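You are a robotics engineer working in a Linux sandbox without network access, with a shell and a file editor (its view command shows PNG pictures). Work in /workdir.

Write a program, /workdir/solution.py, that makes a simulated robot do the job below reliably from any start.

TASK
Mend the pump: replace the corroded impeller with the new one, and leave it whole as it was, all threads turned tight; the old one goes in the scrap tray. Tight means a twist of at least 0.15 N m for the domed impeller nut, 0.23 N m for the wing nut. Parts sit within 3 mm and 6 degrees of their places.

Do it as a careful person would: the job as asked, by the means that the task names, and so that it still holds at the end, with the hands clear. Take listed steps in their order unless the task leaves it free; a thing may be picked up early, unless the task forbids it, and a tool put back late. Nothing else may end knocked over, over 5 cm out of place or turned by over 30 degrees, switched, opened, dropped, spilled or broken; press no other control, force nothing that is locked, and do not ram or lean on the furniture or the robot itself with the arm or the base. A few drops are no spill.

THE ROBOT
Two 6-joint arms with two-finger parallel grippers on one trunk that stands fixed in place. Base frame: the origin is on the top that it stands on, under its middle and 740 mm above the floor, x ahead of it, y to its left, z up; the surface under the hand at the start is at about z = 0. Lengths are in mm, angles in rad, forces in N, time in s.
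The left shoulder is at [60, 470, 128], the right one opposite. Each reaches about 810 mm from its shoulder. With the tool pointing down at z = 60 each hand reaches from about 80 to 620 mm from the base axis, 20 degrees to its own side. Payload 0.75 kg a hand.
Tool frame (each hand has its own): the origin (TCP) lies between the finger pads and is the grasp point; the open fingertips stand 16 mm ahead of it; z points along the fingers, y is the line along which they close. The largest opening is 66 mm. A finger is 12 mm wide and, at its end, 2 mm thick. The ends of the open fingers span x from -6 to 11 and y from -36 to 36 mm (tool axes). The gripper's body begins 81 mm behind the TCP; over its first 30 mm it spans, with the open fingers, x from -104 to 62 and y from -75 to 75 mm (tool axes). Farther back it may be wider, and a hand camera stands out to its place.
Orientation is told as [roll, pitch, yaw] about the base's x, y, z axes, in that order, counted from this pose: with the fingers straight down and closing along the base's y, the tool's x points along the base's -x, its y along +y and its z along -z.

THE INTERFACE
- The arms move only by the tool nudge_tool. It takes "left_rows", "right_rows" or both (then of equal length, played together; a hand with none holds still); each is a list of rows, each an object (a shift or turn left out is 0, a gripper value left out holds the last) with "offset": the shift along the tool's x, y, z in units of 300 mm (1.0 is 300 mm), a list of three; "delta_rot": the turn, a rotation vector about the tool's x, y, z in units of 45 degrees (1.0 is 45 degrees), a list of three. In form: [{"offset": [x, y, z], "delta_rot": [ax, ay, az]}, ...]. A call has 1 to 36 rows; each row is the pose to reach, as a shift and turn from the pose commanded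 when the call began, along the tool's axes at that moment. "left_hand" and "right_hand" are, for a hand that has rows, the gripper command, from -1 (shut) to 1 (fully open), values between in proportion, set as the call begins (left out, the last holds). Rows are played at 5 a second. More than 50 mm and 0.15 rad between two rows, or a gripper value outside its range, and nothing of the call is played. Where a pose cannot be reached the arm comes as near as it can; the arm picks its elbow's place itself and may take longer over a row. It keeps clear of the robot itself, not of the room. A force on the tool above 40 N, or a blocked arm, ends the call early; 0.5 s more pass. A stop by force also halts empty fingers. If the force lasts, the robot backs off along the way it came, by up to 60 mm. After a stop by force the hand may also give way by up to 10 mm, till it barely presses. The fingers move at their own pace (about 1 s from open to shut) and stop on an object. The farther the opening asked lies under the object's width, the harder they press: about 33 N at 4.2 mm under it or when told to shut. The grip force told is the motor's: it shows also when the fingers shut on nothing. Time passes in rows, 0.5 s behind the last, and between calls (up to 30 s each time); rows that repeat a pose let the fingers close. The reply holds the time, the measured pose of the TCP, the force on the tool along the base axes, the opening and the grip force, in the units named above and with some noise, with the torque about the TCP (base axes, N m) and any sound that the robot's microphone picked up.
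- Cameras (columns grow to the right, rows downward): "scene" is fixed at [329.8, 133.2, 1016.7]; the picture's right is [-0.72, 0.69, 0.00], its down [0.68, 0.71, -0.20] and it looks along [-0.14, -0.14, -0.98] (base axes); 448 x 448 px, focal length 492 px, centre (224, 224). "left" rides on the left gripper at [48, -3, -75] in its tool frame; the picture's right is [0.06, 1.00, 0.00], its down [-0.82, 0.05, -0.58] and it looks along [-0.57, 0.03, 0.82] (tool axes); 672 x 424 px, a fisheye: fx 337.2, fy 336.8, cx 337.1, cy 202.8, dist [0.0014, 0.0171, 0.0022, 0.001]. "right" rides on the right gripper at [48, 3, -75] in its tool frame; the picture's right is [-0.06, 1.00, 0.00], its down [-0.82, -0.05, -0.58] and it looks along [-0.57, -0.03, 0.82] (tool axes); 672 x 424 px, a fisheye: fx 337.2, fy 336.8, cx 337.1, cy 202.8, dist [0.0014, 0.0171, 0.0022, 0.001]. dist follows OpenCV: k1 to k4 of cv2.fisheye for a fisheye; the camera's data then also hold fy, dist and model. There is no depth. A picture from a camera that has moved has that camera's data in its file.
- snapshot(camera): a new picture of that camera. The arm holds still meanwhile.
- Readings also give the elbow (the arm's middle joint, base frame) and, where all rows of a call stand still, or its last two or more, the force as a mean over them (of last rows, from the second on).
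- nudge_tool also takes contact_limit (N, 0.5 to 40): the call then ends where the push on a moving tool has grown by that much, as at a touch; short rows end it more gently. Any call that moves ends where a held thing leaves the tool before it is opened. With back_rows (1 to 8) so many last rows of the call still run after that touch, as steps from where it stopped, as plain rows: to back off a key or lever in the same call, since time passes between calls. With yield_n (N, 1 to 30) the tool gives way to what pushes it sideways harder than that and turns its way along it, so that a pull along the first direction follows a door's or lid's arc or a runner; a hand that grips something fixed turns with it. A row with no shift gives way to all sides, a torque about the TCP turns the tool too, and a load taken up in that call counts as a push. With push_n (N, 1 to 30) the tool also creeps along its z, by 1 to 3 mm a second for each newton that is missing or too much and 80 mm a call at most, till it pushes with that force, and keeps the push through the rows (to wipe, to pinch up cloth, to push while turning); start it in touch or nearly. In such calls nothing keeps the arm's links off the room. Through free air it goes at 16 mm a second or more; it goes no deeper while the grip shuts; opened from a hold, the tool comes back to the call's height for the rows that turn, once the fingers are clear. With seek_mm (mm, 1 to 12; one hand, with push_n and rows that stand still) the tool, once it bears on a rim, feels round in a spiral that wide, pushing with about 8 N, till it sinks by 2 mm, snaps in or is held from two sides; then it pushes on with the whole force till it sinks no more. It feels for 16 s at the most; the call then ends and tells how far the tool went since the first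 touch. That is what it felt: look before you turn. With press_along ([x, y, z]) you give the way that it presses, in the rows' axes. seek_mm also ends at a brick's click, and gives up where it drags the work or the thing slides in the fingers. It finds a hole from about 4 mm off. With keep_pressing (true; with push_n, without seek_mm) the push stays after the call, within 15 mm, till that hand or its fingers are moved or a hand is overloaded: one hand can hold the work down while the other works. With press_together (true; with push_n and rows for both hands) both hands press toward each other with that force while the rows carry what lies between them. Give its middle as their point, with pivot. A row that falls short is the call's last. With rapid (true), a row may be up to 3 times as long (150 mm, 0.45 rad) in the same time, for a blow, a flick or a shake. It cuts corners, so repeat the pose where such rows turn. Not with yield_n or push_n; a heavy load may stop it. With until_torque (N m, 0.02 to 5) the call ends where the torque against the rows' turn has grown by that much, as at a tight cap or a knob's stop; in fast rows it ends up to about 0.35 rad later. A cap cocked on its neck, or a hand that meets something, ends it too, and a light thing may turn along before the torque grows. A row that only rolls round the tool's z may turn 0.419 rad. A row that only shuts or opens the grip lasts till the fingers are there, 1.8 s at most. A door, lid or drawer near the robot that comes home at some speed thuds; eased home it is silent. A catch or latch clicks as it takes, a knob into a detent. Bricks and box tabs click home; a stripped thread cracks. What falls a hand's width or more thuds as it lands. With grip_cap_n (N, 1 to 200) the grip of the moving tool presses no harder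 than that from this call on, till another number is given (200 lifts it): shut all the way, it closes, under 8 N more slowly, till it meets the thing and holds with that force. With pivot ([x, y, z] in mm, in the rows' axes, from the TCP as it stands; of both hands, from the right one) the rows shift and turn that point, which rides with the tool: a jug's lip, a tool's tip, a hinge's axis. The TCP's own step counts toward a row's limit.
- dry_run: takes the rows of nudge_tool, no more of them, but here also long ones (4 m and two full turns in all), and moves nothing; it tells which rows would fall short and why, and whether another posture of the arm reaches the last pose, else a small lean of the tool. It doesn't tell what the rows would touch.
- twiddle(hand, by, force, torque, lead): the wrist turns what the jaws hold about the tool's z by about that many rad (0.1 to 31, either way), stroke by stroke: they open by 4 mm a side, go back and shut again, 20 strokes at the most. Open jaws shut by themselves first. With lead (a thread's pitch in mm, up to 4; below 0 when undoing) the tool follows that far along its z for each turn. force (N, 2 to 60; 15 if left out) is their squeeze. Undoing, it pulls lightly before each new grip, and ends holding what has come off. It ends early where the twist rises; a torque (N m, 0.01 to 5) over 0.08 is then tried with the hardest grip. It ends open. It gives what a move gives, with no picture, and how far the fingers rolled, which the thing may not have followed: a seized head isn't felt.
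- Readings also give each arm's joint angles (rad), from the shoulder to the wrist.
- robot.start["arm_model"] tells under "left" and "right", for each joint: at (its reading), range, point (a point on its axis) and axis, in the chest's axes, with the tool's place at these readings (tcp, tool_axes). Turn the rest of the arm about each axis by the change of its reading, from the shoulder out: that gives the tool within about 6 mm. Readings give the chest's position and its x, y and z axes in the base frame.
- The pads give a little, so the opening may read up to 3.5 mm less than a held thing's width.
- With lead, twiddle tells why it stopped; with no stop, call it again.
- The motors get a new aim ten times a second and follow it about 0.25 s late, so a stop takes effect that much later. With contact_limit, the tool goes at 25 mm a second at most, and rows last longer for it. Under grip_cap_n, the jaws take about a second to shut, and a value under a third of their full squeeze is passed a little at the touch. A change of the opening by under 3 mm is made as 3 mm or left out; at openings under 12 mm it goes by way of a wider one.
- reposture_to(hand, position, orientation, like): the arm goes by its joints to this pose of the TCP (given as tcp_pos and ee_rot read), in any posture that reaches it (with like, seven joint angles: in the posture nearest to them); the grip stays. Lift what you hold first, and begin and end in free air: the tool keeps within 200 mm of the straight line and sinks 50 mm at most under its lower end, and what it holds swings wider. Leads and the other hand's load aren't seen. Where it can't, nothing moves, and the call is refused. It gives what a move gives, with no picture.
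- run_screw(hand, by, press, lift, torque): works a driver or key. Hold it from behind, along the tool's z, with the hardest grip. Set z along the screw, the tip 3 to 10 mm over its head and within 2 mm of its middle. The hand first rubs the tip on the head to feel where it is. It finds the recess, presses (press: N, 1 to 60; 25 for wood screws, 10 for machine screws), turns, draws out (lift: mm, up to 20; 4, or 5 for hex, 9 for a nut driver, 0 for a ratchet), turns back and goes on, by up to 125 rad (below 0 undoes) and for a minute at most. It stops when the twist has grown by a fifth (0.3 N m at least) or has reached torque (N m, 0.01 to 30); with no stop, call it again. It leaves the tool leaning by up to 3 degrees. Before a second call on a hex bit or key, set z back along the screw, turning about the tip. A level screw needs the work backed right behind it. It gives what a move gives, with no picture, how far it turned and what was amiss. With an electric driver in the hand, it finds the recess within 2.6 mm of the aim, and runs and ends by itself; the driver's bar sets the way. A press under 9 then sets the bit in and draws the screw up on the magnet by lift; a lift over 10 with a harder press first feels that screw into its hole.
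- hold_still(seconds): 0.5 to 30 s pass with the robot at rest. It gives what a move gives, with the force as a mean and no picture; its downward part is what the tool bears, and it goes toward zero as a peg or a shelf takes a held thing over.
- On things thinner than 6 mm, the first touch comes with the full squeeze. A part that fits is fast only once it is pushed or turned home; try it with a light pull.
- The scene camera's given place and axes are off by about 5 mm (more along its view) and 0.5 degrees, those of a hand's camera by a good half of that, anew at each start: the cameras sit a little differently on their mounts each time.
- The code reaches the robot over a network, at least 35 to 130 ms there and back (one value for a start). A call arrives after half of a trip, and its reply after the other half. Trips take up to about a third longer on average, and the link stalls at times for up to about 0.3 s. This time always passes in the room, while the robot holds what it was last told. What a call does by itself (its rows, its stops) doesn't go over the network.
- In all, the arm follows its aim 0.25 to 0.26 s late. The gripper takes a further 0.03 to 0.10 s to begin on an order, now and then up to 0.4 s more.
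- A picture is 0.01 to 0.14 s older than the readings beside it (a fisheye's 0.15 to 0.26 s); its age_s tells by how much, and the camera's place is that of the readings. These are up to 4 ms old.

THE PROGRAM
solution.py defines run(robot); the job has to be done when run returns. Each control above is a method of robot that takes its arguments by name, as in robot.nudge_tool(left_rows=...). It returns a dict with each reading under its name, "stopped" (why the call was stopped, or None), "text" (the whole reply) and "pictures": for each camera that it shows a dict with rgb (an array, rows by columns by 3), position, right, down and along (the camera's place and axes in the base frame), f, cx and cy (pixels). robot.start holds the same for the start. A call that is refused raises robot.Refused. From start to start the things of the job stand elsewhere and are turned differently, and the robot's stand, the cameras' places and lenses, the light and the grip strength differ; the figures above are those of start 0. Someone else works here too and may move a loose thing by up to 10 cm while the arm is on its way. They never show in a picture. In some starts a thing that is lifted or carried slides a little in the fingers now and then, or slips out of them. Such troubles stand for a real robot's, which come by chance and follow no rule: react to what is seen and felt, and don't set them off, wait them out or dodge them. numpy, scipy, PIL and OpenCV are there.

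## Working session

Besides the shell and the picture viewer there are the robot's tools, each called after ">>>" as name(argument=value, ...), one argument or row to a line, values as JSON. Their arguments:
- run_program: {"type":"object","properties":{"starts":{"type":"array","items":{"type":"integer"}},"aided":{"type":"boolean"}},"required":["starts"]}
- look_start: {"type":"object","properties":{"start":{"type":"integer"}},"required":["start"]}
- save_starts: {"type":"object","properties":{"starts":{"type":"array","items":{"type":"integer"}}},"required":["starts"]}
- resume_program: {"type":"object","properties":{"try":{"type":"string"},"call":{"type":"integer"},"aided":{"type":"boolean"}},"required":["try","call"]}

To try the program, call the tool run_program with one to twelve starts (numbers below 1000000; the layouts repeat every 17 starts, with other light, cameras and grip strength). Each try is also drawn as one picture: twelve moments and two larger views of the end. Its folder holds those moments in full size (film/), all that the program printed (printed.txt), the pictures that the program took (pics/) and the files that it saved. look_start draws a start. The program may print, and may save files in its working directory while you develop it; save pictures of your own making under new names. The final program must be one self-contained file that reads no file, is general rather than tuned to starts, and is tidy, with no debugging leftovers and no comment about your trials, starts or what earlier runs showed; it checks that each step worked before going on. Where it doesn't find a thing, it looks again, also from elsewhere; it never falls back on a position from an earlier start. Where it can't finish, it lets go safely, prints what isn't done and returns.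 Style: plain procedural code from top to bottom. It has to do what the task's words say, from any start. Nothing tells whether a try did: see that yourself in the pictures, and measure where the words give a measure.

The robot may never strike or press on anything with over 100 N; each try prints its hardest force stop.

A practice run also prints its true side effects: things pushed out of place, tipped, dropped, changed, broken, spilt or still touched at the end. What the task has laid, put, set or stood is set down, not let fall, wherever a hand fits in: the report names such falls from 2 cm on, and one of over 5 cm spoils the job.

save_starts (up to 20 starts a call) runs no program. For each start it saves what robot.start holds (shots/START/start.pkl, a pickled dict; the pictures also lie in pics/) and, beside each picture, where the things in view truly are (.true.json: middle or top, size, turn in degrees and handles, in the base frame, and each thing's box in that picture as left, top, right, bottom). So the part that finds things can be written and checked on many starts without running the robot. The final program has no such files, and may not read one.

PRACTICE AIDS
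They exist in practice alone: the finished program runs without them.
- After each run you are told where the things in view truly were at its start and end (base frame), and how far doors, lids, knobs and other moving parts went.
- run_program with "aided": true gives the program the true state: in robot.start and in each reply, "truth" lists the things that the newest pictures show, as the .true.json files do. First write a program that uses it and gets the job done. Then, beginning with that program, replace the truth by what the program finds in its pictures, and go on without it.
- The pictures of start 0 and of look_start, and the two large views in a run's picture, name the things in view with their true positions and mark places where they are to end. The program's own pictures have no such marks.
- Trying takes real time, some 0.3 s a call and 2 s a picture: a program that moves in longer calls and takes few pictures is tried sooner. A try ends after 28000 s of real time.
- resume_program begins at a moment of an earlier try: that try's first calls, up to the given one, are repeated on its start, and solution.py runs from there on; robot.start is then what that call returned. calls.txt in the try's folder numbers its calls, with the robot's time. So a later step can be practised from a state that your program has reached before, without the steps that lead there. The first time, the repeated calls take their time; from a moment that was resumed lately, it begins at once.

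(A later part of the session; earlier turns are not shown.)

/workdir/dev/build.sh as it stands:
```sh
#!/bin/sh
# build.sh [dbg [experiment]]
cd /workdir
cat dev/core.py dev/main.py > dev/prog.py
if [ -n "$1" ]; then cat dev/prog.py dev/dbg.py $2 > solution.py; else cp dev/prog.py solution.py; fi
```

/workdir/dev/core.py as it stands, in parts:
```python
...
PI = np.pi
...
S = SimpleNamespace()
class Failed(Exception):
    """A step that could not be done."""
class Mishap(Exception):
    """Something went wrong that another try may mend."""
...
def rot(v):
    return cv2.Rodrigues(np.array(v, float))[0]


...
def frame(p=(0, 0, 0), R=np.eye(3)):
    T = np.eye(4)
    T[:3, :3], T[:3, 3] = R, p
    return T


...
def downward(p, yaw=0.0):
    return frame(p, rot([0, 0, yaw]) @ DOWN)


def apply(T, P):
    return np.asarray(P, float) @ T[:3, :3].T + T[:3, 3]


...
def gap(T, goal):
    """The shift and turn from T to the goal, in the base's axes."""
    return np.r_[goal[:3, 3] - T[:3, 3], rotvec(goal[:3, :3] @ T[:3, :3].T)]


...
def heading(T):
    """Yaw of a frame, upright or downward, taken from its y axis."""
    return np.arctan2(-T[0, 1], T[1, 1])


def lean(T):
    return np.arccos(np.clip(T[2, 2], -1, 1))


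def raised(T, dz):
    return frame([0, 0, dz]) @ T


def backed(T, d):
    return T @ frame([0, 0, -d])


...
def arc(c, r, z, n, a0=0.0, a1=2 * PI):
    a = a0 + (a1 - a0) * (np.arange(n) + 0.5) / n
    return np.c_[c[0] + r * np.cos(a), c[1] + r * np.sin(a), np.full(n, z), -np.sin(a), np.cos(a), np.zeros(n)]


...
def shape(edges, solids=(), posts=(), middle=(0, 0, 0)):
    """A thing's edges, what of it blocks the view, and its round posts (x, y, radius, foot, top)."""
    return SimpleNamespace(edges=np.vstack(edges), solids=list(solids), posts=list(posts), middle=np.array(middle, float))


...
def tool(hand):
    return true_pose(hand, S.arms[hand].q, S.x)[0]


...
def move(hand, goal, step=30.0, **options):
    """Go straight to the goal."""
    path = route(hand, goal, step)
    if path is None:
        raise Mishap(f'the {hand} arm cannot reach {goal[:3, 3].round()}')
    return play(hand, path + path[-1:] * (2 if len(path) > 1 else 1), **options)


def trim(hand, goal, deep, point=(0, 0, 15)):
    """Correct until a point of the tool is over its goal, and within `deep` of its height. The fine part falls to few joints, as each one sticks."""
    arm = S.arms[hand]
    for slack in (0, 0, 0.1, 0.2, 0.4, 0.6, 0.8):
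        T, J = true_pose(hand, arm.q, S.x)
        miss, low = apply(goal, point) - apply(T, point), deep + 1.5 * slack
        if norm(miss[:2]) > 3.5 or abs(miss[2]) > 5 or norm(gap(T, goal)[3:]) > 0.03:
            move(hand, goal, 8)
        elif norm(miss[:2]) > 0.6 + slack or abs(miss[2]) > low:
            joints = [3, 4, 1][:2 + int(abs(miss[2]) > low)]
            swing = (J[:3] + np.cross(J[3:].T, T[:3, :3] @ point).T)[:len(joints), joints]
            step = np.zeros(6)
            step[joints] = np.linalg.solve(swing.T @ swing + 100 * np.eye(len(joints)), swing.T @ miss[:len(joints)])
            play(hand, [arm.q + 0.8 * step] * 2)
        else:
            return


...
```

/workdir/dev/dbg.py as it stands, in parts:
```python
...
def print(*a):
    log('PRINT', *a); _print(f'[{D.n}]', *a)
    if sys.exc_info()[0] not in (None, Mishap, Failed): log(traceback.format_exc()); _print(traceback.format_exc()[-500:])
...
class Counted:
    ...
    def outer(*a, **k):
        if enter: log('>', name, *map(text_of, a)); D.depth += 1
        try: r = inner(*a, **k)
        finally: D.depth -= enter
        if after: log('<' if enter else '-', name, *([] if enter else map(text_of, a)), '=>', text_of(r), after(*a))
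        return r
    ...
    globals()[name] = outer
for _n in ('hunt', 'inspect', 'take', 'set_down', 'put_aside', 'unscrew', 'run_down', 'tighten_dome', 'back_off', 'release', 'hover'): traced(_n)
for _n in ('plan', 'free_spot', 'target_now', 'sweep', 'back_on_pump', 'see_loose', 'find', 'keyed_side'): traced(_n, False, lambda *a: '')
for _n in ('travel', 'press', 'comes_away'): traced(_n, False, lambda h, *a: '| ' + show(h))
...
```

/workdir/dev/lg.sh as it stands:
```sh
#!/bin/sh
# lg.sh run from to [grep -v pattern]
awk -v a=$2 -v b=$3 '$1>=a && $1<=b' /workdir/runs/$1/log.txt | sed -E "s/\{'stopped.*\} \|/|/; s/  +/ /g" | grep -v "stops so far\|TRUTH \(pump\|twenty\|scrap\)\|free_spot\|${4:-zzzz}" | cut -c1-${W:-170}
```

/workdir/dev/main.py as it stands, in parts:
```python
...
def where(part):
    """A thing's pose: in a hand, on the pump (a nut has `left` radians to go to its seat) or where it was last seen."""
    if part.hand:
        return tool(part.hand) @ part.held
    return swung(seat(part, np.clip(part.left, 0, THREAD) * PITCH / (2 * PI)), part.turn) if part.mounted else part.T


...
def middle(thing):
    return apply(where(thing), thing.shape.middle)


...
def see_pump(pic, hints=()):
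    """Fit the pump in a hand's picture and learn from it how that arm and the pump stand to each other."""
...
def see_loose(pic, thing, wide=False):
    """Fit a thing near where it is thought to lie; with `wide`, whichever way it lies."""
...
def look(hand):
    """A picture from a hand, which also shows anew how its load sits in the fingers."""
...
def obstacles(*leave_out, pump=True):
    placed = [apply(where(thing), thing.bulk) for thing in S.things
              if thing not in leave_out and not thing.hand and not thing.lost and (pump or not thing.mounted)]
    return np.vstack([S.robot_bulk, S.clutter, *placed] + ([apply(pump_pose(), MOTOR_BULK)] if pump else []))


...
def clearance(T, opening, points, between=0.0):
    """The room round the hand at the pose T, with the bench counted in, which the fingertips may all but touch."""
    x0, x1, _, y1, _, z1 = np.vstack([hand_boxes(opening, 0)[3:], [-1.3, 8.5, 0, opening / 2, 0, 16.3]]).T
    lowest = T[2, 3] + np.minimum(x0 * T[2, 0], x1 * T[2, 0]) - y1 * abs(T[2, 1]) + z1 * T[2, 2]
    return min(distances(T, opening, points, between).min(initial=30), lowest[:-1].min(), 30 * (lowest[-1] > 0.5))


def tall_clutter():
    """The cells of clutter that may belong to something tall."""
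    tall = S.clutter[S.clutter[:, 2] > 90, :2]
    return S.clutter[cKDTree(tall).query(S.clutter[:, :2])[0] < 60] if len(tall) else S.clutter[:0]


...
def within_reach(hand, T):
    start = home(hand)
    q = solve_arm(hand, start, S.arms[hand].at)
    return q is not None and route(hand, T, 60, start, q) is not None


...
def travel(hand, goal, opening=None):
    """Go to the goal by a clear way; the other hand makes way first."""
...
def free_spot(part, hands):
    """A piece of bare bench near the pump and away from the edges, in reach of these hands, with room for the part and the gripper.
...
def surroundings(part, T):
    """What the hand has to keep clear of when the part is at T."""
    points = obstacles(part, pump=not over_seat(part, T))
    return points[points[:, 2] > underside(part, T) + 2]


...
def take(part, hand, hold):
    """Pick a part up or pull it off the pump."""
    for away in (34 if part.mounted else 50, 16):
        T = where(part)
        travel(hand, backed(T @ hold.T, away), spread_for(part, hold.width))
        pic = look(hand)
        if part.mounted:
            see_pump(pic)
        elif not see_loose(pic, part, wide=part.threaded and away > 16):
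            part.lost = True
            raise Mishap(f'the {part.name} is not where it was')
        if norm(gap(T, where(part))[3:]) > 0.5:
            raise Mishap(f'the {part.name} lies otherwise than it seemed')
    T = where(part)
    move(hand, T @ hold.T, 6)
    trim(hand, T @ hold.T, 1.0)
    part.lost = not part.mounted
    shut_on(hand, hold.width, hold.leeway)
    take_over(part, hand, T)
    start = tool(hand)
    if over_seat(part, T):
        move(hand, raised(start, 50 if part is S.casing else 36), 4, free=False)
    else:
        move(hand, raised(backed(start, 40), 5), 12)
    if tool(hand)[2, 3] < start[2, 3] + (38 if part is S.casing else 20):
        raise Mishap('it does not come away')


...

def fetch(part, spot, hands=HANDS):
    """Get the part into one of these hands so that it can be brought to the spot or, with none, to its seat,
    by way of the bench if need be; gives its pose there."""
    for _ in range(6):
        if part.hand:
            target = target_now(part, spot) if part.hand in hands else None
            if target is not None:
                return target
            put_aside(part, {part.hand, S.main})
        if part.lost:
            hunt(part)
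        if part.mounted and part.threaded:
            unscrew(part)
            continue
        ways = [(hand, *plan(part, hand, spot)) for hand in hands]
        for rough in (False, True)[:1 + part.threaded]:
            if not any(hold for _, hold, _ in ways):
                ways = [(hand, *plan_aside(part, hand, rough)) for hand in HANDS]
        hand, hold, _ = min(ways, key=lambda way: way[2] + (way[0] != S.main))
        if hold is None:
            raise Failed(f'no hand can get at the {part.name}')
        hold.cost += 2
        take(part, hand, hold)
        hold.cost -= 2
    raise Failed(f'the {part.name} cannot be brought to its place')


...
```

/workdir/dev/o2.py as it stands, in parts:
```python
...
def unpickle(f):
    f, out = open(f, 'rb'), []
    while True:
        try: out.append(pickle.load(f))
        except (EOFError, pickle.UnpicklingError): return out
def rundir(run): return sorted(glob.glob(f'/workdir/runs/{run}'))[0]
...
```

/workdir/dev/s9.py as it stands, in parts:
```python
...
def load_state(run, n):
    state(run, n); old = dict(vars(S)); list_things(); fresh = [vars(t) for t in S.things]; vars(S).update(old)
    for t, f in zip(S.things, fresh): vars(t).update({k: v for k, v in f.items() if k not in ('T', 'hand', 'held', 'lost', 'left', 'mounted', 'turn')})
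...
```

```bash
cd /workdir/dev; python - <<'E'
s=open('main.py').read()
def rep(a,b):
    global s
    assert s.count(a)==1,(a,s.count(a))
    s=s.replace(a,b)
rep('''        if norm(gap(T, where(part))[3:]) > 0.5:
            raise Mishap(f'the {part.name} lies otherwise than it seemed')
''','''        turned = gap(T, where(part))[3:]
        if norm(turned) > 0.5 or part.threaded and norm(turned[:2]) > 0.12:
            raise Mishap(f'the {part.name} lies otherwise than it seemed')
''')
rep('''def fetch(part, spot, hands=HANDS):''','''def plan_drag(part):
    """The hand, its pose with the shut fingertips on the part's middle, and the shift that best draws the part into the open."""
    p, edges = middle(part), apply(part.T, part.shape.edges[:, :3])
    p[2] = edges[np.argsort(norm(edges[:, :2] - p[:2], axis=1))[:len(edges) // 4], 2].max()
    points, walls = obstacles(part, *[nut for nut in (*S.wings, S.dome) if not nut.mounted]), tall_clutter()
    fences = surroundings(part, part.T)
    fences, spot, shifts = cKDTree(fences[fences[:, 2] < p[2] + 15, :2]), free_spot(part, [S.main]), []
    for shift in arc(O, 70, 0, 24)[:, :3]:
        room = fences.query(p[:2] + np.outer(np.linspace(0, 1, 8), shift[:2]))[0]
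        if room.min() > room[0] - 5 and room[-1] > room[0] + 10:
            shifts.append((norm(p + shift - spot) / 40 - np.minimum(room, 70).mean() / 5, shift))
    poses = [(hand, downward(p, yaw) @ frame(R=rot([0, tilt, 0])) @ frame([-3.5, 0, -16.3]))
             for hand in HANDS for yaw in np.arange(24) * PI / 12 for tilt in np.arange(-5, 6) * 0.2]
    best, least = None, np.inf
    for cost, hand, T in sorted(((unease(hand, T, 0, points, walls), hand, T) for hand, T in poses), key=lambda option: option[0])[:60]:
        for more, shift in shifts:
            if cost + more < least and all(clearance(frame(s * shift) @ T, 0, points) > 2 for s in np.linspace(0, 1, 6)):
                if all(within_reach(hand, pose) for pose in (T, backed(T, 40), frame(shift) @ T)):
                    best, least = (hand, T, shift), cost + more
    if best is None:
        raise Failed(f'no hand can get at the {part.name}')
    return best


def drag_out(part):
    """Draw a part that cannot be gripped where it lies away from its neighbours."""
    hand, T, shift = plan_drag(part)
    travel(hand, backed(T, 30), 0)
    see_pump(look(hand))
    move(hand, backed(T, 5), 6)
    part.T, part.lost = frame(shift) @ part.T, True
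    move(hand, raised(T, -7), 3, free=False)
    move(hand, frame(shift) @ raised(T, -7), 5, free=False)
    move(hand, backed(tool(hand), 40), 5, free=False)


def fetch(part, spot, hands=HANDS):''')
rep('''        if hold is None:
            raise Failed(f'no hand can get at the {part.name}')
        hold.cost += 2
''','''        if hold is None:
            drag_out(part)
            continue
        hold.cost += 2
''')
rep('''    for _ in range(6):
        if part.hand:''','''    for _ in range(9):
        if part.hand:''')
open('main.py','w').write(s)
s=open('core.py').read()
rep('''        miss, low = apply(goal, point) - apply(T, point), deep + 1.5 * slack
        if norm(miss[:2]) > 3.5''','''        miss, low = apply(goal, point) - apply(T, point), deep + 1.5 * slack
        if norm(S.now[hand + '_wrist_force']) > 16:
            return
        if norm(miss[:2]) > 3.5''')
open('core.py','w').write(s)
s=open('dbg.py').read()
rep("'back_off', 'release', 'hover')","'back_off', 'release', 'hover', 'drag_out')")
rep("('plan', 'free_spot',","('plan', 'plan_drag', 'free_spot',")
open('dbg.py','w').write(s)
E
./build.sh; cat s23.py | head -20; sed -n 40,70p o2.py
cat > s24.py <<'E'
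from s9 import *
for run, k in (('046_start200', 'old'), ('046_start254', 'old'), ('051_start319', 0)):
    n = unpickle(rundir(run) + '/states.pkl')[-1][0]; load_state(run, n)
    part = S.wings[k] if k == 0 else S.old; t0 = time.time()
    try:
        hand, T, shift = plan_drag(part); print(run, middle(part), np.degrees(lean(part.T)), hand, T[:3, 3], np.degrees(heading(T)), 180 - np.degrees(lean(T)), shift, time.time() - t0)
    except Failed as f: print(run, middle(part), f, time.time() - t0)
E
python s24.py
```

```text
from s9 import *
def last_state(run):
    st = unpickle(rundir(run) + '/states.pkl'); load_state(run, st[-2][0] if st[-1][1] == 99 else st[-1][0])
if __name__ == '__main__':
  for run in sys.argv[1:]:
    last_state(run); part = S.old
    print(run, middle(part), np.degrees(lean(part.T)))
    source, walls = where(part), tall_clutter()
    if abs(underside(part, source)) < 4: source = raised(source, -underside(part, source))
    points = surroundings(part, source)
    for hand in HANDS:
        rows = []
        for h in part.holds:
            T = source @ h.T; op = spread_for(part, h.width)
            if not upward_wrist(T): continue
            out = backed(T, 50)
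            room = [clearance(p, op, points, op - 26) for p in (T, backed(T, 12), backed(T, 25), out, raised(out, 45))]
            rows.append((min(room), room, np.degrees(heading(T)), np.degrees(np.arccos(-T[2, 2])), posture(hand, T), unease(hand, T, op, points, walls)))
        for r in sorted(rows, key=lambda r: -r[0])[:6]: print(hand, np.array(r[1]), np.array(r[2:4]), np.array(r[4]), r[5])
    for p in obstacles(): cv2.circle(im, px(p), 1, (int(200 - min(p[2], 200)), 160, int(min(p[2], 255))), -1)
    for p, r in marks: cv2.circle(im, px(p), int(r * .4), (255, 0, 0), 1)
    cv2.putText(im, text, (2, 12), 0, .5, (0, 0, 0)); return im
def pictures(run):
    out = {}
    files = sorted((f for f in glob.glob(rundir(run) + '/pics/*.png') if '/000_' not in f), key=lambda f: int(f.split('/')[-1].split('_')[0]))
    records = unpickle(rundir(run) + '/pics.pkl'); files = files[-len(records):]
    for r in records:
        p = SimpleNamespace(**r); p.grain = p.tints = None
        p.file = None if 'jpg' in r else files[len(out)]
        p.name = f'{run}:{getattr(p, "n", len(out))}'; out[getattr(p, 'n', len(out))] = p
        if 'jpg' in r: p.rgb = cv2.imdecode(r['jpg'], 1); ready(p)
    return out if p.file else list(out.values())
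def ready(p):
    if p.file: p.rgb = np.ascontiguousarray(cv2.imread(p.file)[:, :, ::-1])
    p.tones = cv2.GaussianBlur(16 * np.sqrt(p.rgb.astype(np.float32) + 4), (0, 0), 0.7)
    return p
def state(run, n):
    """The state at the start of the step that holds call n."""
    st = [s for s in unpickle(rundir(run) + '/states.pkl') if s[0] <= n][-1]; vars(S).update(st[2]); return st[:2]
046_start200 [67.45 43.89  9.85] 179.99999408488267 left [62.83 51.91 33.72] -59.99999999999999 45.836623610465836 [-42.61  55.53   0.  ] 1.3739981651306152
046_start254 [ 53.8  -21.16  93.64] 161.32107402606022 right [ 59.58 -24.5  120.54] -30.00000000000003 11.459155902616459 [-42.61 -55.53   0.  ] 1.5430817604064941
051_start319 [162.31 288.53  11.88] 90.00720279992821 left [164.06 285.5   36.47] -59.99999999999999 0.0 [ 64.67 -26.79   0.  ] 0.8997879028320312
```

```bash
cd /workdir/dev; python - <<'E'
s=open('main.py').read()
a='''    hand, T, shift = plan_drag(part)
    travel(hand, backed(T, 30), 0)
    see_pump(look(hand))
'''
b='''    (hand, T, shift), p = plan_drag(part), middle(part)
    travel(hand, backed(T, 30), 0)
    see_loose(look(hand), part)
    T = frame(middle(part) - p) @ T
'''
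assert a in s
open('main.py','w').write(s.replace(a,b))
E
for r in 051_start319 046_start200 046_start254; do grep "==== step" ../runs/$r/log.txt | tail -2; tail -2 ../runs/$r/calls.txt | cut -c1-100; done; printf "RESUME = ('051_start319', 530, 9)\nLAST = 10\n" > x33.py; ./build.sh dbg dev/x33.py
```

```text
 497  922.5  ======== step 9 screw_on wing nut cpu 2
 530  996.5  ======== step 10 clear_away cpu 32
534 1016.8 s nudge_tool
535 1017.8 s nudge_tool
 258  553.7  ======== step 5 scrap corroded impeller cpu 52
 275  596.4  ======== step 6 clear_away cpu 63
278 606.6 s nudge_tool
279 607.6 s nudge_tool
 256  540.5  ======== step 5 scrap corroded impeller cpu 52
 272  585.3  ======== step 6 clear_away cpu 66
275 594.8 s nudge_tool
276 599.0 s nudge_tool
```

>>> resume_program(
  try="051_start319",
  call=530,
  aided=true,
)

```text
start 319: the program ran to its end; ended at 1406 s after 201 calls; force stops 0; side effects: none; picture: runs/052_start319/film.png
truly, at the start (base frame, mm): new impeller middle [174.0, 224.0, 10.0], turned 54.0 degrees; blue pump casing middle [172.0, 70.0, 125.0], turned -90.0 degrees; domed impeller nut middle [160.0, 70.0, 136.0], turned -90.0 degrees; wing nut middle [160.0, 128.0, 138.0], turned -90.0 degrees; wing nut middle [160.0, 12.0, 138.0], turned -90.0 degrees; corroded impeller middle [160.0, 70.0, 117.0], turned -90.0 degrees; scrap top [167.0, -306.0, 4.0], turned -62.0 degrees; pump leaflet middle [430.0, 74.0, 133.0], turned -106.0 degrees; scrap tray middle [167.0, -306.0, 16.0], turned -62.0 degrees; twenty tooth gear middle [400.0, 350.0, 10.0], turned -82.0 degrees
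truly, at the end (base frame, mm): new impeller middle [160.0, 70.0, 117.0], turned -93.0 degrees; blue pump casing middle [172.0, 71.0, 125.0], turned -90.0 degrees; domed impeller nut middle [160.0, 70.0, 136.0], turned 26.0 degrees; wing nut middle [160.0, 12.0, 138.0], turned 152.0 degrees; corroded impeller middle [170.0, -308.0, 14.0], turned -150.0 degrees; scrap top [167.0, -306.0, 4.0], turned -62.0 degrees; pump leaflet middle [430.0, 74.0, 133.0], turned -106.0 degrees; scrap tray middle [167.0, -306.0, 16.0], turned -62.0 degrees; twenty tooth gear middle [400.0, 350.0, 10.0], turned -82.0 degrees
[531] Mishap: left hand out of reach, approached as far as the arm can.
[533] Mishap: the left hand finds no clear way to [164. 285.  66.].
[535] Mishap: the left hand finds no clear way to [164. 285.  66.].
[538] Mishap: left hand out of reach, approached as far as the arm can.
[563] Mishap: left hand out of reach, approached as far as the arm can.
[580] Mishap: the wing nut slipped out of the fingers.
[607] Mishap: stopped in row 3 (left hand): the held thing left the tool; the commanded pose is now the measured one.
end t 1405.5 calls 731 cpu 68
```

```bash
cd /workdir/dev; W=200 ./lg.sh 052_start319 530 612 "fit \|TRUTH \(blue\|dom\|cor\)" | head -150
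```

```text
 530 995.6 ======== step 9 screw_on wing nut cpu 1
 530 995.6 - plan wing nut left None => [None, inf] 
 530 995.6 - plan wing nut left [ 60. 220. 0.] False => [None, inf] 
 530 995.6 - plan wing nut left [ 60. 220. 0.] True => [None, inf] 
 530 995.6 > drag_out wing nut
 530 995.6 - plan_drag wing nut => [left, [164.1 285.5 36.5] yaw -60.0 lean 0.0, [ 64.7 -26.8 0. ]] 
 531 1000.4 PRINT Mishap: left hand out of reach, approached as far as the arm can.
 531 1000.4 > back_off
 533 1005.2 - plan wing nut left None => [None, inf] 
 533 1005.2 - plan wing nut left [ 60. 220. 0.] False => [None, inf] 
 533 1005.2 - plan wing nut left [ 60. 220. 0.] True => [None, inf] 
 533 1005.2 > drag_out wing nut
 533 1005.2 - plan_drag wing nut => [left, [164.1 285.5 36.5] yaw -60.0 lean 0.0, [ 64.7 -26.8 0. ]] 
 533 1005.2 PRINT Mishap: the left hand finds no clear way to [164. 285. 66.].
 533 1005.2 > back_off
 535 1012.1 - plan wing nut left None => [None, inf] 
 535 1012.1 - plan wing nut left [ 60. 220. 0.] False => [None, inf] 
 535 1012.1 - plan wing nut left [ 60. 220. 0.] True => [None, inf] 
 535 1012.1 > drag_out wing nut
 535 1012.1 - plan_drag wing nut => [left, [164.1 285.5 36.5] yaw -60.0 lean 0.0, [ 64.7 -26.8 0. ]] 
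 535 1012.1 PRINT Mishap: the left hand finds no clear way to [164. 285. 66.].
 535 1012.1 > back_off
 537 1018.8 - plan wing nut left None => [None, inf] 
 537 1018.8 - plan wing nut left [ 60. 220. 0.] False => [None, inf] 
 537 1018.8 - plan wing nut left [ 60. 220. 0.] True => [None, inf] 
 537 1018.8 > drag_out wing nut
 537 1018.8 - plan_drag wing nut => [left, [164.1 285.5 36.5] yaw -60.0 lean 0.0, [ 64.7 -26.8 0. ]] 
 538 1022.5 PRINT Mishap: left hand out of reach, approached as far as the arm can.
 538 1022.5 > back_off
 540 1025.9 - plan wing nut left None => [None, inf] 
 540 1025.9 - plan wing nut left [ 60. 220. 0.] False => [None, inf] 
 540 1025.9 - plan wing nut left [ 60. 220. 0.] True => [None, inf] 
 540 1025.9 > drag_out wing nut
 540 1025.9 - plan_drag wing nut => [left, [164.1 285.5 36.5] yaw -60.0 lean 0.0, [ 64.7 -26.8 0. ]] 
 541 1034.2 - travel left [164.1 285.5 66.5] yaw -60.0 lean 0.0 0 => None | l [159.5 288.5 64.2] yaw -58.5 lean 1.8 q6 -0.05 F [0.1, 0.0, 0.4] T [0.04, -0.01, -0.05] w 0.0 g 21.2
 542 1034.2 - see_loose pic542 wing nut => False 
 546 1044.6 > hunt wing nut
 547 1050.8 - travel left [256.8 258.5 225. ] yaw 173.7 lean 0.0 66 => None | l [263.1 263.2 221.8] yaw 174.9 lean 0.5 q6 -2.48 F [-1.2, 1.0, -0.8] T [-0.03, 0.02, 0.04] w 66.0 g 0.0
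 548 1050.8 - find wing nut [pic548] [] [227. 261.7 11.9] 200 => False 
 549 1055.4 - travel left [230.3 291.6 225. ] yaw -96.3 lean 0.0 66 => None | l [229.8 292.2 226.2] yaw -96.7 lean 0.5 q6 -0.93 F [2.0, -1.2, 0.5] T [-0.01, -0.03, -0.02] w 66.0 g 0.2
 550 1055.4 - find wing nut [pic550] [] [227. 261.7 11.9] 200 => False 
 551 1060.2 - travel left [197.2 265. 225. ] yaw -6.3 lean 0.0 66 => None | l [198. 265.5 226.4] yaw -6.4 lean 0.4 q6 0.82 F [-0.8, 0.4, -0.6] T [0.03, 0.01, 0.01] w 66.0 g 0.1
 552 1060.2 - find wing nut [pic552] [] [227. 261.7 11.9] 200 => False 
 553 1064.8 - travel left [223.7 231.9 225. ] yaw 83.7 lean 0.0 66 => None | l [223.5 230. 224.9] yaw 84.0 lean 0.1 q6 2.39 F [-1.3, 2.1, -1.5] T [-0.01, -0.02, 0.0] w 66.0 g 0.1
 554 1064.8 - find wing nut [pic554] [] [227. 261.7 11.9] 200 => False 
 555 1067.1 - travel left [150. 235. 320.] yaw 66.0 lean 0.0 66 => None | l [152. 237.6 324. ] yaw 66.7 lean 1.0 q6 2.31 F [-0.2, -0.3, -0.9] T [-0.02, -0.01, 0.02] w 66.0 g 0.0
 556 1067.1 - find wing nut [pic556] [] [227. 261.7 11.9] inf => False 
 557 1071.7 - travel left [150. 235. 320.] yaw -24.0 lean 0.0 66 => None | l [150.8 235.7 317.7] yaw -24.0 lean 0.9 q6 0.74 F [-0.5, -0.3, 0.3] T [-0.02, 0.04, 0.01] w 66.0 g 0.1
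 558 1071.7 - find wing nut [pic558] [] [227. 261.7 11.9] inf => True 
 558 1071.7 > inspect wing nut
 559 1078.9 - travel left [310. 399.5 320. ] yaw -0.0 lean 0.0 => None | l [316.5 400.8 308.1] yaw -0.1 lean 2.5 q6 0.20 F [-0.6, 0.1, -0.5] T [0.02, 0.03, 0.01] w 66.0 g 0.0
 560 1083.1 - travel right [ 35.6 -177.5 67.9] yaw 60.0 lean 0.0 42 => None | r [ 44. -182.6 61.2] yaw 59.9 lean 1.5 q6 0.60 F [0.5, 0.3, 1.7] T [-0.04, -0.01, -0.07] w 42.0 g 0.0
 561 1083.1 - see_loose pic561 wing nut => True 
 561 1083.1 - plan wing nut left None => [None, inf] 
 561 1083.1 - plan wing nut left [ 60. 220. 0.] False => [None, inf] 
 561 1083.1 - plan wing nut left [ 60. 220. 0.] True => [ns, 43.27] 
 561 1083.1 > take wing nut left ns
 562 1092.2 - travel right [ 310. -399.5 320. ] yaw -0.0 lean 0.0 => None | r [ 307.4 -392.8 326.4] yaw 0.6 lean 1.4 q6 0.30 F [-1.6, 0.3, -2.1] T [0.01, -0.03, -0.02] w 42.0 g 0.1
 563 1092.2 !! None ['the left forearm leant on something, up to 4 N']
 563 1097.7 PRINT Mishap: left hand out of reach, approached as far as the arm can.
 563 1097.7 > back_off
 565 1102.0 - plan wing nut left None => [None, inf] 
 565 1102.0 - plan wing nut left [ 60. 220. 0.] False => [None, inf] 
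 565 1102.0 - plan wing nut left [ 60. 220. 0.] True => [ns, 43.24] 
 565 1102.0 > take wing nut left ns
 566 1107.1 - travel left [ 33.1 -154.2 66.1] yaw -90.0 lean 25.8 45.59 => None | l [ 30.5 -151.3 53.7] yaw -90.1 lean 24.5 q6 0.02 F [-0.4, -0.8, -0.2] T [0.05, 0.0, 0.02] w 46.0 g 0.1
 567 1107.1 - see_loose pic567 wing nut => True 
 568 1111.3 - travel left [ 32.6 -167.7 33.2] yaw -89.5 lean 25.8 45.59 => None | l [ 28.6 -168.7 33.9] yaw -89.9 lean 25.7 q6 0.02 F [0.1, 3.0, 0.5] T [0.06, -0.01, -0.03] w 46.0 g 0.2
 569 1111.3 - see_loose pic569 wing nut => True 
 574 1117.1 - trim left [ 32.7 -174.4 19.4] yaw -89.3 lean 25.8 1.00 => None | miss [-0.4 0.8 -0.1 0.2 0.8 0.2]
 575 1117.1 TRUTH wing nut (18.0, -179.0, 8.0, -138.0, 120)
 575 1118.7 - shut_on left 31.59 30 => None l [ 32.8 -175.2 19.7] yaw -89.4 lean 26.0 q6 0.04 F [0.0, -1.0, 0.2] T [0.07, -0.01, 0.01] w 30.7 g 33.0
 577 1118.7 TRUTH wing nut (17.0, -159.0, 41.0, -138.0, 121)
 577 1120.8 - target_now wing nut None => None 
 577 1120.8 > put_aside wing nut [left]
 577 1120.8 - target_now wing nut [ 60. 220. 0.] => [ 50.3 219.7 10.5] yaw -47.3 lean 76.0 
 577 1120.8 > hover wing nut [ 50.3 219.7 10.5] yaw -47.3 lean 76.0 60
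 578 1120.8 TRUTH wing nut (131.0, 287.0, 11.0, -60.0, 0)
 578 1120.8 TRUTH wing nut (54.0, 211.0, 74.0, -86.0, 107)
 578 1128.2 - travel left [ 56.4 226.2 80.5] yaw -34.7 lean 45.6 => None | l [ 59.7 217.4 87. ] yaw -36.1 lean 45.8 q6 2.13 F [-0.3, -0.2, 1.0] T [0.05, -0.04, 0.02] w 30.7 g 33.2
 579 1128.2 > set_down wing nut [ 50.3 219.7 10.5] yaw -47.3 lean 76.0
 579 1128.2 > hover wing nut [ 50.3 219.7 10.5] yaw -47.3 lean 76.0 14
 580 1128.2 TRUTH wing nut (51.0, 203.0, 8.0, -72.0, 90)
 580 1128.2 !! stopped in row 4 (left hand): the held thing left the tool; the commanded pose is now the measured one ['stopped in row 4 (left hand): the held thing left the tool; the commanded pose i
 580 1129.9 PRINT Mishap: the wing nut slipped out of the fingers.
 580 1129.9 > back_off
 582 1134.7 > hunt wing nut
 583 1139.7 - travel left [ 38.8 195. 225. ] yaw 45.0 lean 0.0 66 => None | l [ 38.1 200.6 218.5] yaw 43.7 lean 5.0 q6 2.34 F [0.2, 1.9, -1.0] T [-0.02, -0.01, -0.04] w 65.6 g 0.0
 584 1139.7 - find wing nut [pic584] [] [ 60. 216.2 34.2] 200 => True 
 584 1139.7 > inspect wing nut
 586 1154.3 - travel left [ 62. 201.6 62.8] yaw 120.0 lean 0.0 42 => None | l [ 58.7 199.6 61.8] yaw 119.3 lean 0.6 q6 -2.69 F [0.6, -0.1, 1.1] T [0.05, -0.02, -0.02] w 41.6 g 0.1
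 587 1154.3 - see_loose pic587 wing nut => True 
 587 1154.3 - plan wing nut left None => [None, inf] 
 587 1154.3 - plan wing nut left [ 60. 220. 0.] False => [ns, 10.58] 
 587 1154.3 > take wing nut left ns
 588 1167.6 - travel left [105.6 219.7 49.4] yaw -160.7 lean 47.0 47 => None | l [100.7 223.5 43.3] yaw -162.4 lean 46.2 q6 -2.47 F [-0.2, -0.2, 1.3] T [0.02, 0.03, -0.01] w 46.6 g 0.0
 589 1167.6 - see_loose pic589 wing nut => True 
 590 1171.2 - travel left [ 83. 210.5 29.1] yaw -161.3 lean 47.0 47 => None | l [ 82.3 212.4 30.8] yaw -161.7 lean 47.2 q6 -2.57 F [0.0, -0.5, 1.5] T [0.07, 0.01, -0.02] w 46.6 g 0.1
 591 1171.2 - see_loose pic591 wing nut => True 
 597 1177.8 - trim left [ 72.3 206.7 18.3] yaw -162.0 lean 47.0 1.00 => None | miss [ 0.7 -0.9 -0.3 0.1 -0.4 0.1]
 598 1177.8 TRUTH wing nut (51.0, 203.0, 9.0, -72.0, 90)
 598 1179.3 - shut_on left 33 2.50 => None l [ 72.2 206.2 18.8] yaw -162.0 lean 47.4 q6 -2.61 F [-0.4, -0.1, -0.5] T [-0.03, -0.02, 0.06] w 31.5 g 32.7
 599 1179.3 TRUTH wing nut (131.0, 287.0, 11.0, -60.0, 0)
 600 1179.3 TRUTH wing nut (81.0, 207.0, 40.0, -72.0, 90)
 600 1181.3 - target_now wing nut None => None 
 600 1181.3 > put_aside wing nut [left]
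 600 1181.3 - target_now wing nut [ 60. 220. 0.] => [ 58.6 219.4 1.2] yaw 89.8 lean 8.6 
 600 1181.3 > hover wing nut [ 58.6 219.4 1.2] yaw 89.8 lean 8.6 60
 601 1181.3 TRUTH wing nut (48.0, 226.0, 69.0, -91.0, 13)
 601 1186.8 - travel left [ 52.6 217.3 83.9] yaw -157.8 lean 34.1 => None | l [ 51.3 222.5 83.2] yaw -158.6 lean 29.8 q6 -0.74 F [0.2, 1.0, 0.2] T [-0.01, 0.01, -0.03] w 31.4 g 33.1
 602 1186.8 > set_down wing nut [ 58.6 219.4 1.2] yaw 89.8 lean 8.6
 602 1186.8 > hover wing nut [ 58.6 219.4 1.2] yaw 89.8 lean 8.6 14
 603 1186.8 TRUTH wing nut (48.0, 220.0, 26.0, -90.0, 9)
 603 1188.9 - travel left [ 52.7 216.8 38.2] yaw -157.3 lean 33.9 => None | l [ 51. 216.6 38.7] yaw -157.9 lean 34.0 q6 -0.63 F [0.3, 1.8, 0.4] T [0.03, 0.01, -0.03] w 31.4 g 32.6
 604 1188.9 TRUTH wing nut (131.0, 287.0, 11.0, -60.0, 0)
 605 1188.9 TRUTH wing nut (48.0, 221.0, 14.0, -90.0, 8)
 606 1190.6 TRUTH wing nut (49.0, 221.0, 12.0, -90.0, 8)
 607 1192.0 TRUTH wing nut (45.0, 219.0, 11.0, 178.0, 0)
 607 1192.0 !! stopped in row 3 (left hand): the held thing left the tool; the commanded pose is now the measured one ['stopped in row 3 (left hand): the held thing left the tool; the commanded pose i
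 607 1193.2 PRINT Mishap: stopped in row 3 (left hand): the held thing left the tool; the commanded pose is now the measured one.
 607 1193.2 > back_off
 608 1193.2 TRUTH wing nut (131.0, 287.0, 11.0, -60.0, 0)
 608 1193.2 TRUTH wing nut (46.0, 220.0, 60.0, 178.0, 0)
 608 1196.0 - target_now wing nut None => None 
 608 1196.0 > put_aside wing nut [left]
 608 1196.0 - target_now wing nut [ 60. 220. 0.] => [ 58.6 219.4 1.2] yaw 89.8 lean 8.6 
 608 1196.0 > hover wing nut [ 58.6 219.4 1.2] yaw 89.8 lean 8.6 60
 609 1196.0 TRUTH wing nut (48.0, 219.0, 71.0, 179.0, 0)
 609 1198.1 - travel left [ 52.6 216.8 84.6] yaw -157.2 lean 34.0 => None | l [ 55.2 216.8 83.5] yaw -156.9 lean 34.2 q6 -0.71 F [-0.8, 0.4, -1.5] T [-0.03, 0.01, 0.01] w 15.2 g 32.7
 610 1198.1 > set_down wing nut [ 58.6 219.4 1.2] yaw 89.8 lean 8.6
 610 1198.1 > hover wing nut [ 58.6 219.4 1.2] yaw 89.8 lean 8.6 14
 611 1198.1 TRUTH wing nut (48.0, 221.0, 26.0, 179.0, 1)
 611 1200.2 - travel left [ 56.5 218.6 38. ] yaw -157.8 lean 33.7 => None | l [ 55.6 219.2 37.7] yaw -157.4 lean 33.5 q6 -0.64 F [-0.9, -0.4, 0.7] T [0.04, -0.03, -0.02] w 15.2 g 33.1
 612 1200.2 TRUTH wing nut (131.0, 287.0, 11.0, -60.0, 0)
```

```bash
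cd /workdir/dev; printf "RESUME = ('046_start200', 275, 5)\nLAST = 6\n" > x33.py; ./build.sh dbg dev/x33.py
```

```text
(no output)
```

>>> resume_program(
  try="046_start200",
  call=275,
  aided=true,
)

```text
start 200: the program ran to its end; ended at 848 s after 165 calls; force stops 0; side effects: pm impeller old is still touched; picture: runs/053_start200/film.png
truly, at the start (base frame, mm): new impeller middle [174.0, 224.0, 10.0], turned 54.0 degrees; blue pump casing middle [172.0, 70.0, 125.0], turned -90.0 degrees; domed impeller nut middle [160.0, 70.0, 136.0], turned -90.0 degrees; wing nut middle [160.0, 128.0, 138.0], turned -90.0 degrees; wing nut middle [160.0, 12.0, 138.0], turned -90.0 degrees; corroded impeller middle [160.0, 70.0, 117.0], turned -90.0 degrees; scrap top [167.0, -306.0, 4.0], turned -62.0 degrees; pump leaflet middle [430.0, 74.0, 133.0], turned -106.0 degrees; scrap tray middle [167.0, -306.0, 16.0], turned -62.0 degrees; twenty tooth gear middle [400.0, 350.0, 10.0], turned -82.0 degrees
truly, at the end (base frame, mm): shaft seal middle [160.0, 70.0, 103.0], turned -90.0 degrees; new impeller middle [174.0, 224.0, 10.0], turned 54.0 degrees; blue pump casing middle [54.0, 211.0, 29.0], turned -90.0 degrees; domed impeller nut middle [198.0, 310.0, 10.0], turned -82.0 degrees; wing nut middle [244.0, 251.0, 11.0], turned -145.0 degrees; wing nut middle [130.0, 289.0, 11.0], turned -60.0 degrees; corroded impeller middle [236.0, 367.0, 53.0], turned 24.0 degrees; scrap top [167.0, -306.0, 4.0], turned -62.0 degrees; twenty tooth gear middle [400.0, 350.0, 10.0], turned -82.0 degrees; pump leaflet middle [430.0, 74.0, 133.0], turned -106.0 degrees; scrap tray middle [167.0, -306.0, 16.0], turned -62.0 degrees
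[440] Stopped: the corroded impeller cannot be brought to its place. Not done: put the corroded impeller in the scrap tray; fit the new impeller; screw the domed nut on; put the casing back; screw a wing nut on; screw a wing nut on.
end t 847.9 calls 440 cpu 43
```

```bash
cd /workdir/dev; W=200 ./lg.sh 053_start200 270 400 "fit \|TRUTH \(blue\|dom\|wing\|new\|shaft\)" | head -70; printf "RESUME = ('046_start254', 272, 5)\nLAST = 6\n" > x33.py; ./build.sh dbg dev/x33.py
```

```text
 275 596.5 ======== step 5 scrap corroded impeller cpu 1
 275 596.5 - plan corroded impeller left [ 178. -311.1 4. ] => [None, inf] 
 275 596.5 - plan corroded impeller right [ 178. -311.1 4. ] => [None, inf] 
 275 596.5 - plan corroded impeller left [250. 370. 0.] False => [None, inf] 
 275 596.5 > drag_out corroded impeller
 275 596.5 - plan_drag corroded impeller => [left, [62.8 51.9 33.7] yaw -60.0 lean 45.8, [-42.6 55.5 0. ]] 
 276 605.4 - travel left [52.1 70.5 54.6] yaw -60.0 lean 45.8 0 => None | l [55.7 70.1 54.4] yaw -59.6 lean 46.2 q6 1.96 F [0.2, 0.3, 1.7] T [0.0, -0.02, 0.01] w 0.0 g 23.9
 277 605.4 - see_loose pic277 corroded impeller => True 
 279 607.6 TRUTH corroded impeller (59.0, 43.0, 10.0, 74.0, 180)
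 280 609.5 TRUTH corroded impeller (25.0, 91.0, 15.0, 69.0, 144)
 281 613.5 TRUTH corroded impeller (31.0, 86.0, 10.0, 71.0, 180)
 281 616.2 > hunt corroded impeller
 282 622.0 - travel left [ 2.3 79.8 225. ] yaw 39.7 lean 0.0 66 => None | l [ -4.7 79.9 226.3] yaw 38.3 lean 1.2 q6 2.34 F [0.3, 2.6, -1.5] T [-0.02, -0.02, -0.06] w 65.6 g 0.0
 283 622.0 - find corroded impeller [pic283] [] [25.4 98.9 9.6] 200 => True 
 283 622.0 > inspect corroded impeller
 285 636.0 - travel left [ 24.9 108.5 60.9] yaw 120.0 lean 28.6 42 => None | l [ 29.5 108.8 60.1] yaw 120.8 lean 29.2 q6 -1.87 F [0.0, -1.2, 0.8] T [0.02, -0.02, 0.0] w 41.6 g 0.0
 286 636.0 - see_loose pic286 corroded impeller => True 
 286 636.0 - plan corroded impeller left [ 178. -311.1 4. ] => [None, inf] 
 286 636.0 - plan corroded impeller right [ 178. -311.1 4. ] => [None, inf] 
 286 636.0 - plan corroded impeller left [250. 370. 0.] False => [ns, 60.40] 
 286 636.0 > take corroded impeller left ns
 287 640.0 - travel left [ 28.3 107.8 75.3] yaw 114.9 lean 20.6 66 => None | l [ 27.3 106. 76.6] yaw 114.6 lean 20.4 q6 -2.36 F [-0.4, -0.1, -0.9] T [-0.05, 0.01, -0.01] w 65.6 g 0.1
 288 640.0 - see_loose pic288 corroded impeller => True 
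 289 641.8 - travel left [33.3 96.4 44.4] yaw 115.8 lean 20.6 66 => None | l [33.7 96.5 44.2] yaw 115.9 lean 20.7 q6 -2.29 F [0.5, 0.3, 1.2] T [0.06, -0.03, -0.04] w 65.6 g 0.0
 290 641.8 - see_loose pic290 corroded impeller => True 
 293 645.8 - trim left [35.9 91.1 28.2] yaw 117.0 lean 20.6 1.00 => None | miss [-0.2 0.5 -0.3 -0.2 -0.5 -1.2]
 294 645.8 TRUTH corroded impeller (30.0, 85.0, 10.0, 71.0, 180)
 294 647.4 - shut_on left 55 2.50 => None l [35.7 90. 28.7] yaw 118.3 lean 20.3 q6 -2.23 F [-0.3, 0.6, 0.2] T [0.02, -0.03, -0.02] w 55.4 g 33.1
 296 647.4 TRUTH corroded impeller (24.0, 100.0, 51.0, 71.0, 180)
 296 649.5 - target_now corroded impeller [ 178. -311.1 4. ] => None 
 296 649.5 > put_aside corroded impeller [left]
 296 649.5 - target_now corroded impeller [250. 370. 0.] => [250. 370. 20.3] yaw -30.0 lean 0.0 
 296 649.5 > hover corroded impeller [250. 370. 20.3] yaw -30.0 lean 0.0 60
 297 649.5 TRUTH corroded impeller (166.0, 275.0, 104.0, -85.0, 145)
 298 657.8 TRUTH corroded impeller (240.0, 360.0, 71.0, 14.0, 177)
 298 662.5 - travel left [253.5 376.3 87.9] yaw 62.1 lean 20.0 => None | l [253.7 366.9 90.6] yaw 61.8 lean 22.1 q6 0.99 F [-0.4, -0.6, -0.2] T [-0.01, 0.07, 0.0] w 55.4 g 33.0
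 299 662.5 > set_down corroded impeller [250. 370. 20.3] yaw -30.0 lean 0.0
 299 662.5 > hover corroded impeller [250. 370. 20.3] yaw -30.0 lean 0.0 14
 300 662.5 TRUTH corroded impeller (240.0, 368.0, 23.0, 17.0, 176)
 300 664.6 - travel left [253.7 377.4 41.7] yaw 64.8 lean 24.5 => None | l [254.1 375.7 41.7] yaw 64.6 lean 24.5 q6 0.87 F [0.2, 0.0, -0.4] T [-0.02, 0.02, -0.02] w 55.4 g 32.8
 302 664.6 TRUTH corroded impeller (240.0, 367.0, 10.0, 12.0, 179)
 303 666.4 TRUTH corroded impeller (241.0, 366.0, 10.0, 12.0, 179)
 303 667.9 - press left 4.50 => None | l [255.2 375.7 31.8] yaw 65.5 lean 25.3 q6 0.84 F [-3.5, 4.6, 18.6] T [-0.13, 0.02, -0.04] w 54.8 g 31.8
 303 667.9 > release corroded impeller
 305 668.9 TRUTH corroded impeller (241.0, 366.0, 10.0, 12.0, 180)
 307 672.1 - see_loose pic307 corroded impeller => True 
 307 672.1 - plan corroded impeller left [ 178. -311.1 4. ] => [None, inf] 
 307 672.1 - plan corroded impeller right [ 178. -311.1 4. ] => [None, inf] 
 307 672.1 - plan corroded impeller left [250. 370. 0.] False => [ns, 57.10] 
 307 672.1 > take corroded impeller left ns
 308 679.6 - travel left [242.6 362.4 81.1] yaw 28.9 lean 11.5 66 => None | l [246.1 365.2 81.1] yaw 29.9 lean 12.5 q6 1.30 F [0.1, -0.2, 0.7] T [-0.01, 0.02, -0.03] w 65.9 g 0.0
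 309 679.6 - see_loose pic309 corroded impeller => True 
 310 681.6 - travel left [247.3 363.6 47.5] yaw 28.1 lean 11.5 66 => None | l [248.5 362.4 48.3] yaw 28.0 lean 11.5 q6 1.28 F [0.4, -0.6, 0.6] T [0.02, -0.01, 0.05] w 65.9 g 0.1
 311 681.6 - see_loose pic311 corroded impeller => True 
 314 685.5 - trim left [250.4 365.4 30.9] yaw 24.3 lean 11.5 1.00 => None | miss [ 0.5 -0.2 0.7 -0.2 -0.6 -0.3]
 315 687.1 - shut_on left 55 2.50 => None l [249.7 365.3 30.1] yaw 24.7 lean 10.9 q6 1.22 F [-0.5, -0.4, -0.1] T [0.0, 0.04, 0.04] w 55.1 g 32.5
 317 687.1 TRUTH corroded impeller (233.0, 363.0, 55.0, 12.0, 180)
 317 689.2 - target_now corroded impeller [ 178. -311.1 4. ] => None 
 317 689.2 > put_aside corroded impeller [left]
 317 689.2 - target_now corroded impeller [250. 370. 0.] => [250. 370. 20.3] yaw -30.0 lean 0.0 
 317 689.2 > hover corroded impeller [250. 370. 20.3] yaw -30.0 lean 0.0 60
 318 689.2 TRUTH corroded impeller (239.0, 371.0, 69.0, 17.0, 180)
 318 690.8 - travel left [249.4 369.8 89. ] yaw 29.6 lean 11.0 => None | l [247.9 369.8 89.2] yaw 29.7 lean 11.1 q6 1.22 F [0.5, -1.0, -2.6] T [-0.02, 0.0, 0.0] w 55.1 g 32.9
 319 690.8 > set_down corroded impeller [250. 370. 20.3] yaw -30.0 lean 0.0
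 319 690.8 > hover corroded impeller [250. 370. 20.3] yaw -30.0 lean 0.0 14
 320 690.8 TRUTH corroded impeller (241.0, 371.0, 22.0, 16.0, 180)
 320 692.9 - travel left [249.8 369.7 42.9] yaw 28.4 lean 11.0 => None | l [250.5 369.7 41.8] yaw 28.0 lean 10.9 q6 1.24 F [-0.7, -0.7, -0.1] T [-0.02, 0.03, 0.01] w 55.1 g 33.4
 322 692.9 TRUTH corroded impeller (242.0, 371.0, 13.0, 16.0, 180)
 323 694.7 TRUTH corroded impeller (242.0, 370.0, 10.0, 16.0, 180)
 324 696.1 TRUTH corroded impeller (243.0, 370.0, 10.0, 16.0, 180)
```

>>> resume_program(
  try="046_start254",
  call=272,
  aided=true,
)

```text
start 254: the program ran to its end; ended at 840 s after 79 calls; force stops 0; side effects: pm impeller old is still touched; picture: runs/054_start254/film.png
truly, at the start (base frame, mm): new impeller middle [162.0, 134.0, 10.0], turned 163.0 degrees; blue pump casing middle [78.0, -70.0, 125.0], turned 90.0 degrees; domed impeller nut middle [90.0, -70.0, 136.0], turned 90.0 degrees; wing nut middle [90.0, -128.0, 138.0], turned 90.0 degrees; wing nut middle [90.0, -12.0, 138.0], turned 90.0 degrees; scrap tray middle [11.0, 268.0, 16.0], turned 83.0 degrees
truly, at the end (base frame, mm): shaft seal middle [90.0, -70.0, 103.0], turned 90.0 degrees; new impeller middle [162.0, 134.0, 10.0], turned 163.0 degrees; blue pump casing middle [117.0, -261.0, 29.0], turned 90.0 degrees; domed impeller nut middle [218.0, -192.0, 10.0], turned 64.0 degrees; wing nut middle [220.0, -330.0, 11.0], turned 80.0 degrees; wing nut middle [19.0, -240.0, 11.0], turned 120.0 degrees; corroded impeller middle [9.0, -194.0, 168.0], turned -84.0 degrees; scrap top [11.0, 268.0, 4.0], turned 83.0 degrees; pump leaflet middle [-197.0, -49.0, 133.0], turned 90.0 degrees; twenty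 tooth gear middle [-150.0, -350.0, 10.0], turned 98.0 degrees; scrap tray middle [11.0, 268.0, 16.0], turned 83.0 degrees
[318] Mishap: the corroded impeller is not where it was.
[332] Mishap: the corroded impeller is not where it was.
[348] Mishap: the right hand finds no clear way to [ 19. 255. 147.].
[349] Mishap: the right hand finds no clear way to [ 19. 255. 147.].
[350] Mishap: the right hand finds no clear way to [ 19. 255. 147.].
[351] Mishap: the right hand finds no clear way to [ 19. 255. 147.].
[351] Mishap: the right hand finds no clear way to [ 19. 255. 147.].
[351] Mishap: the right hand finds no clear way to [ 19. 255. 147.].
[351] Stopped: it went wrong too often. Not done: put the corroded impeller in the scrap tray; fit the new impeller; screw the domed nut on; put the casing back; screw a wing nut on; screw a wing nut on.
end t 840.5 calls 351 cpu 73
```

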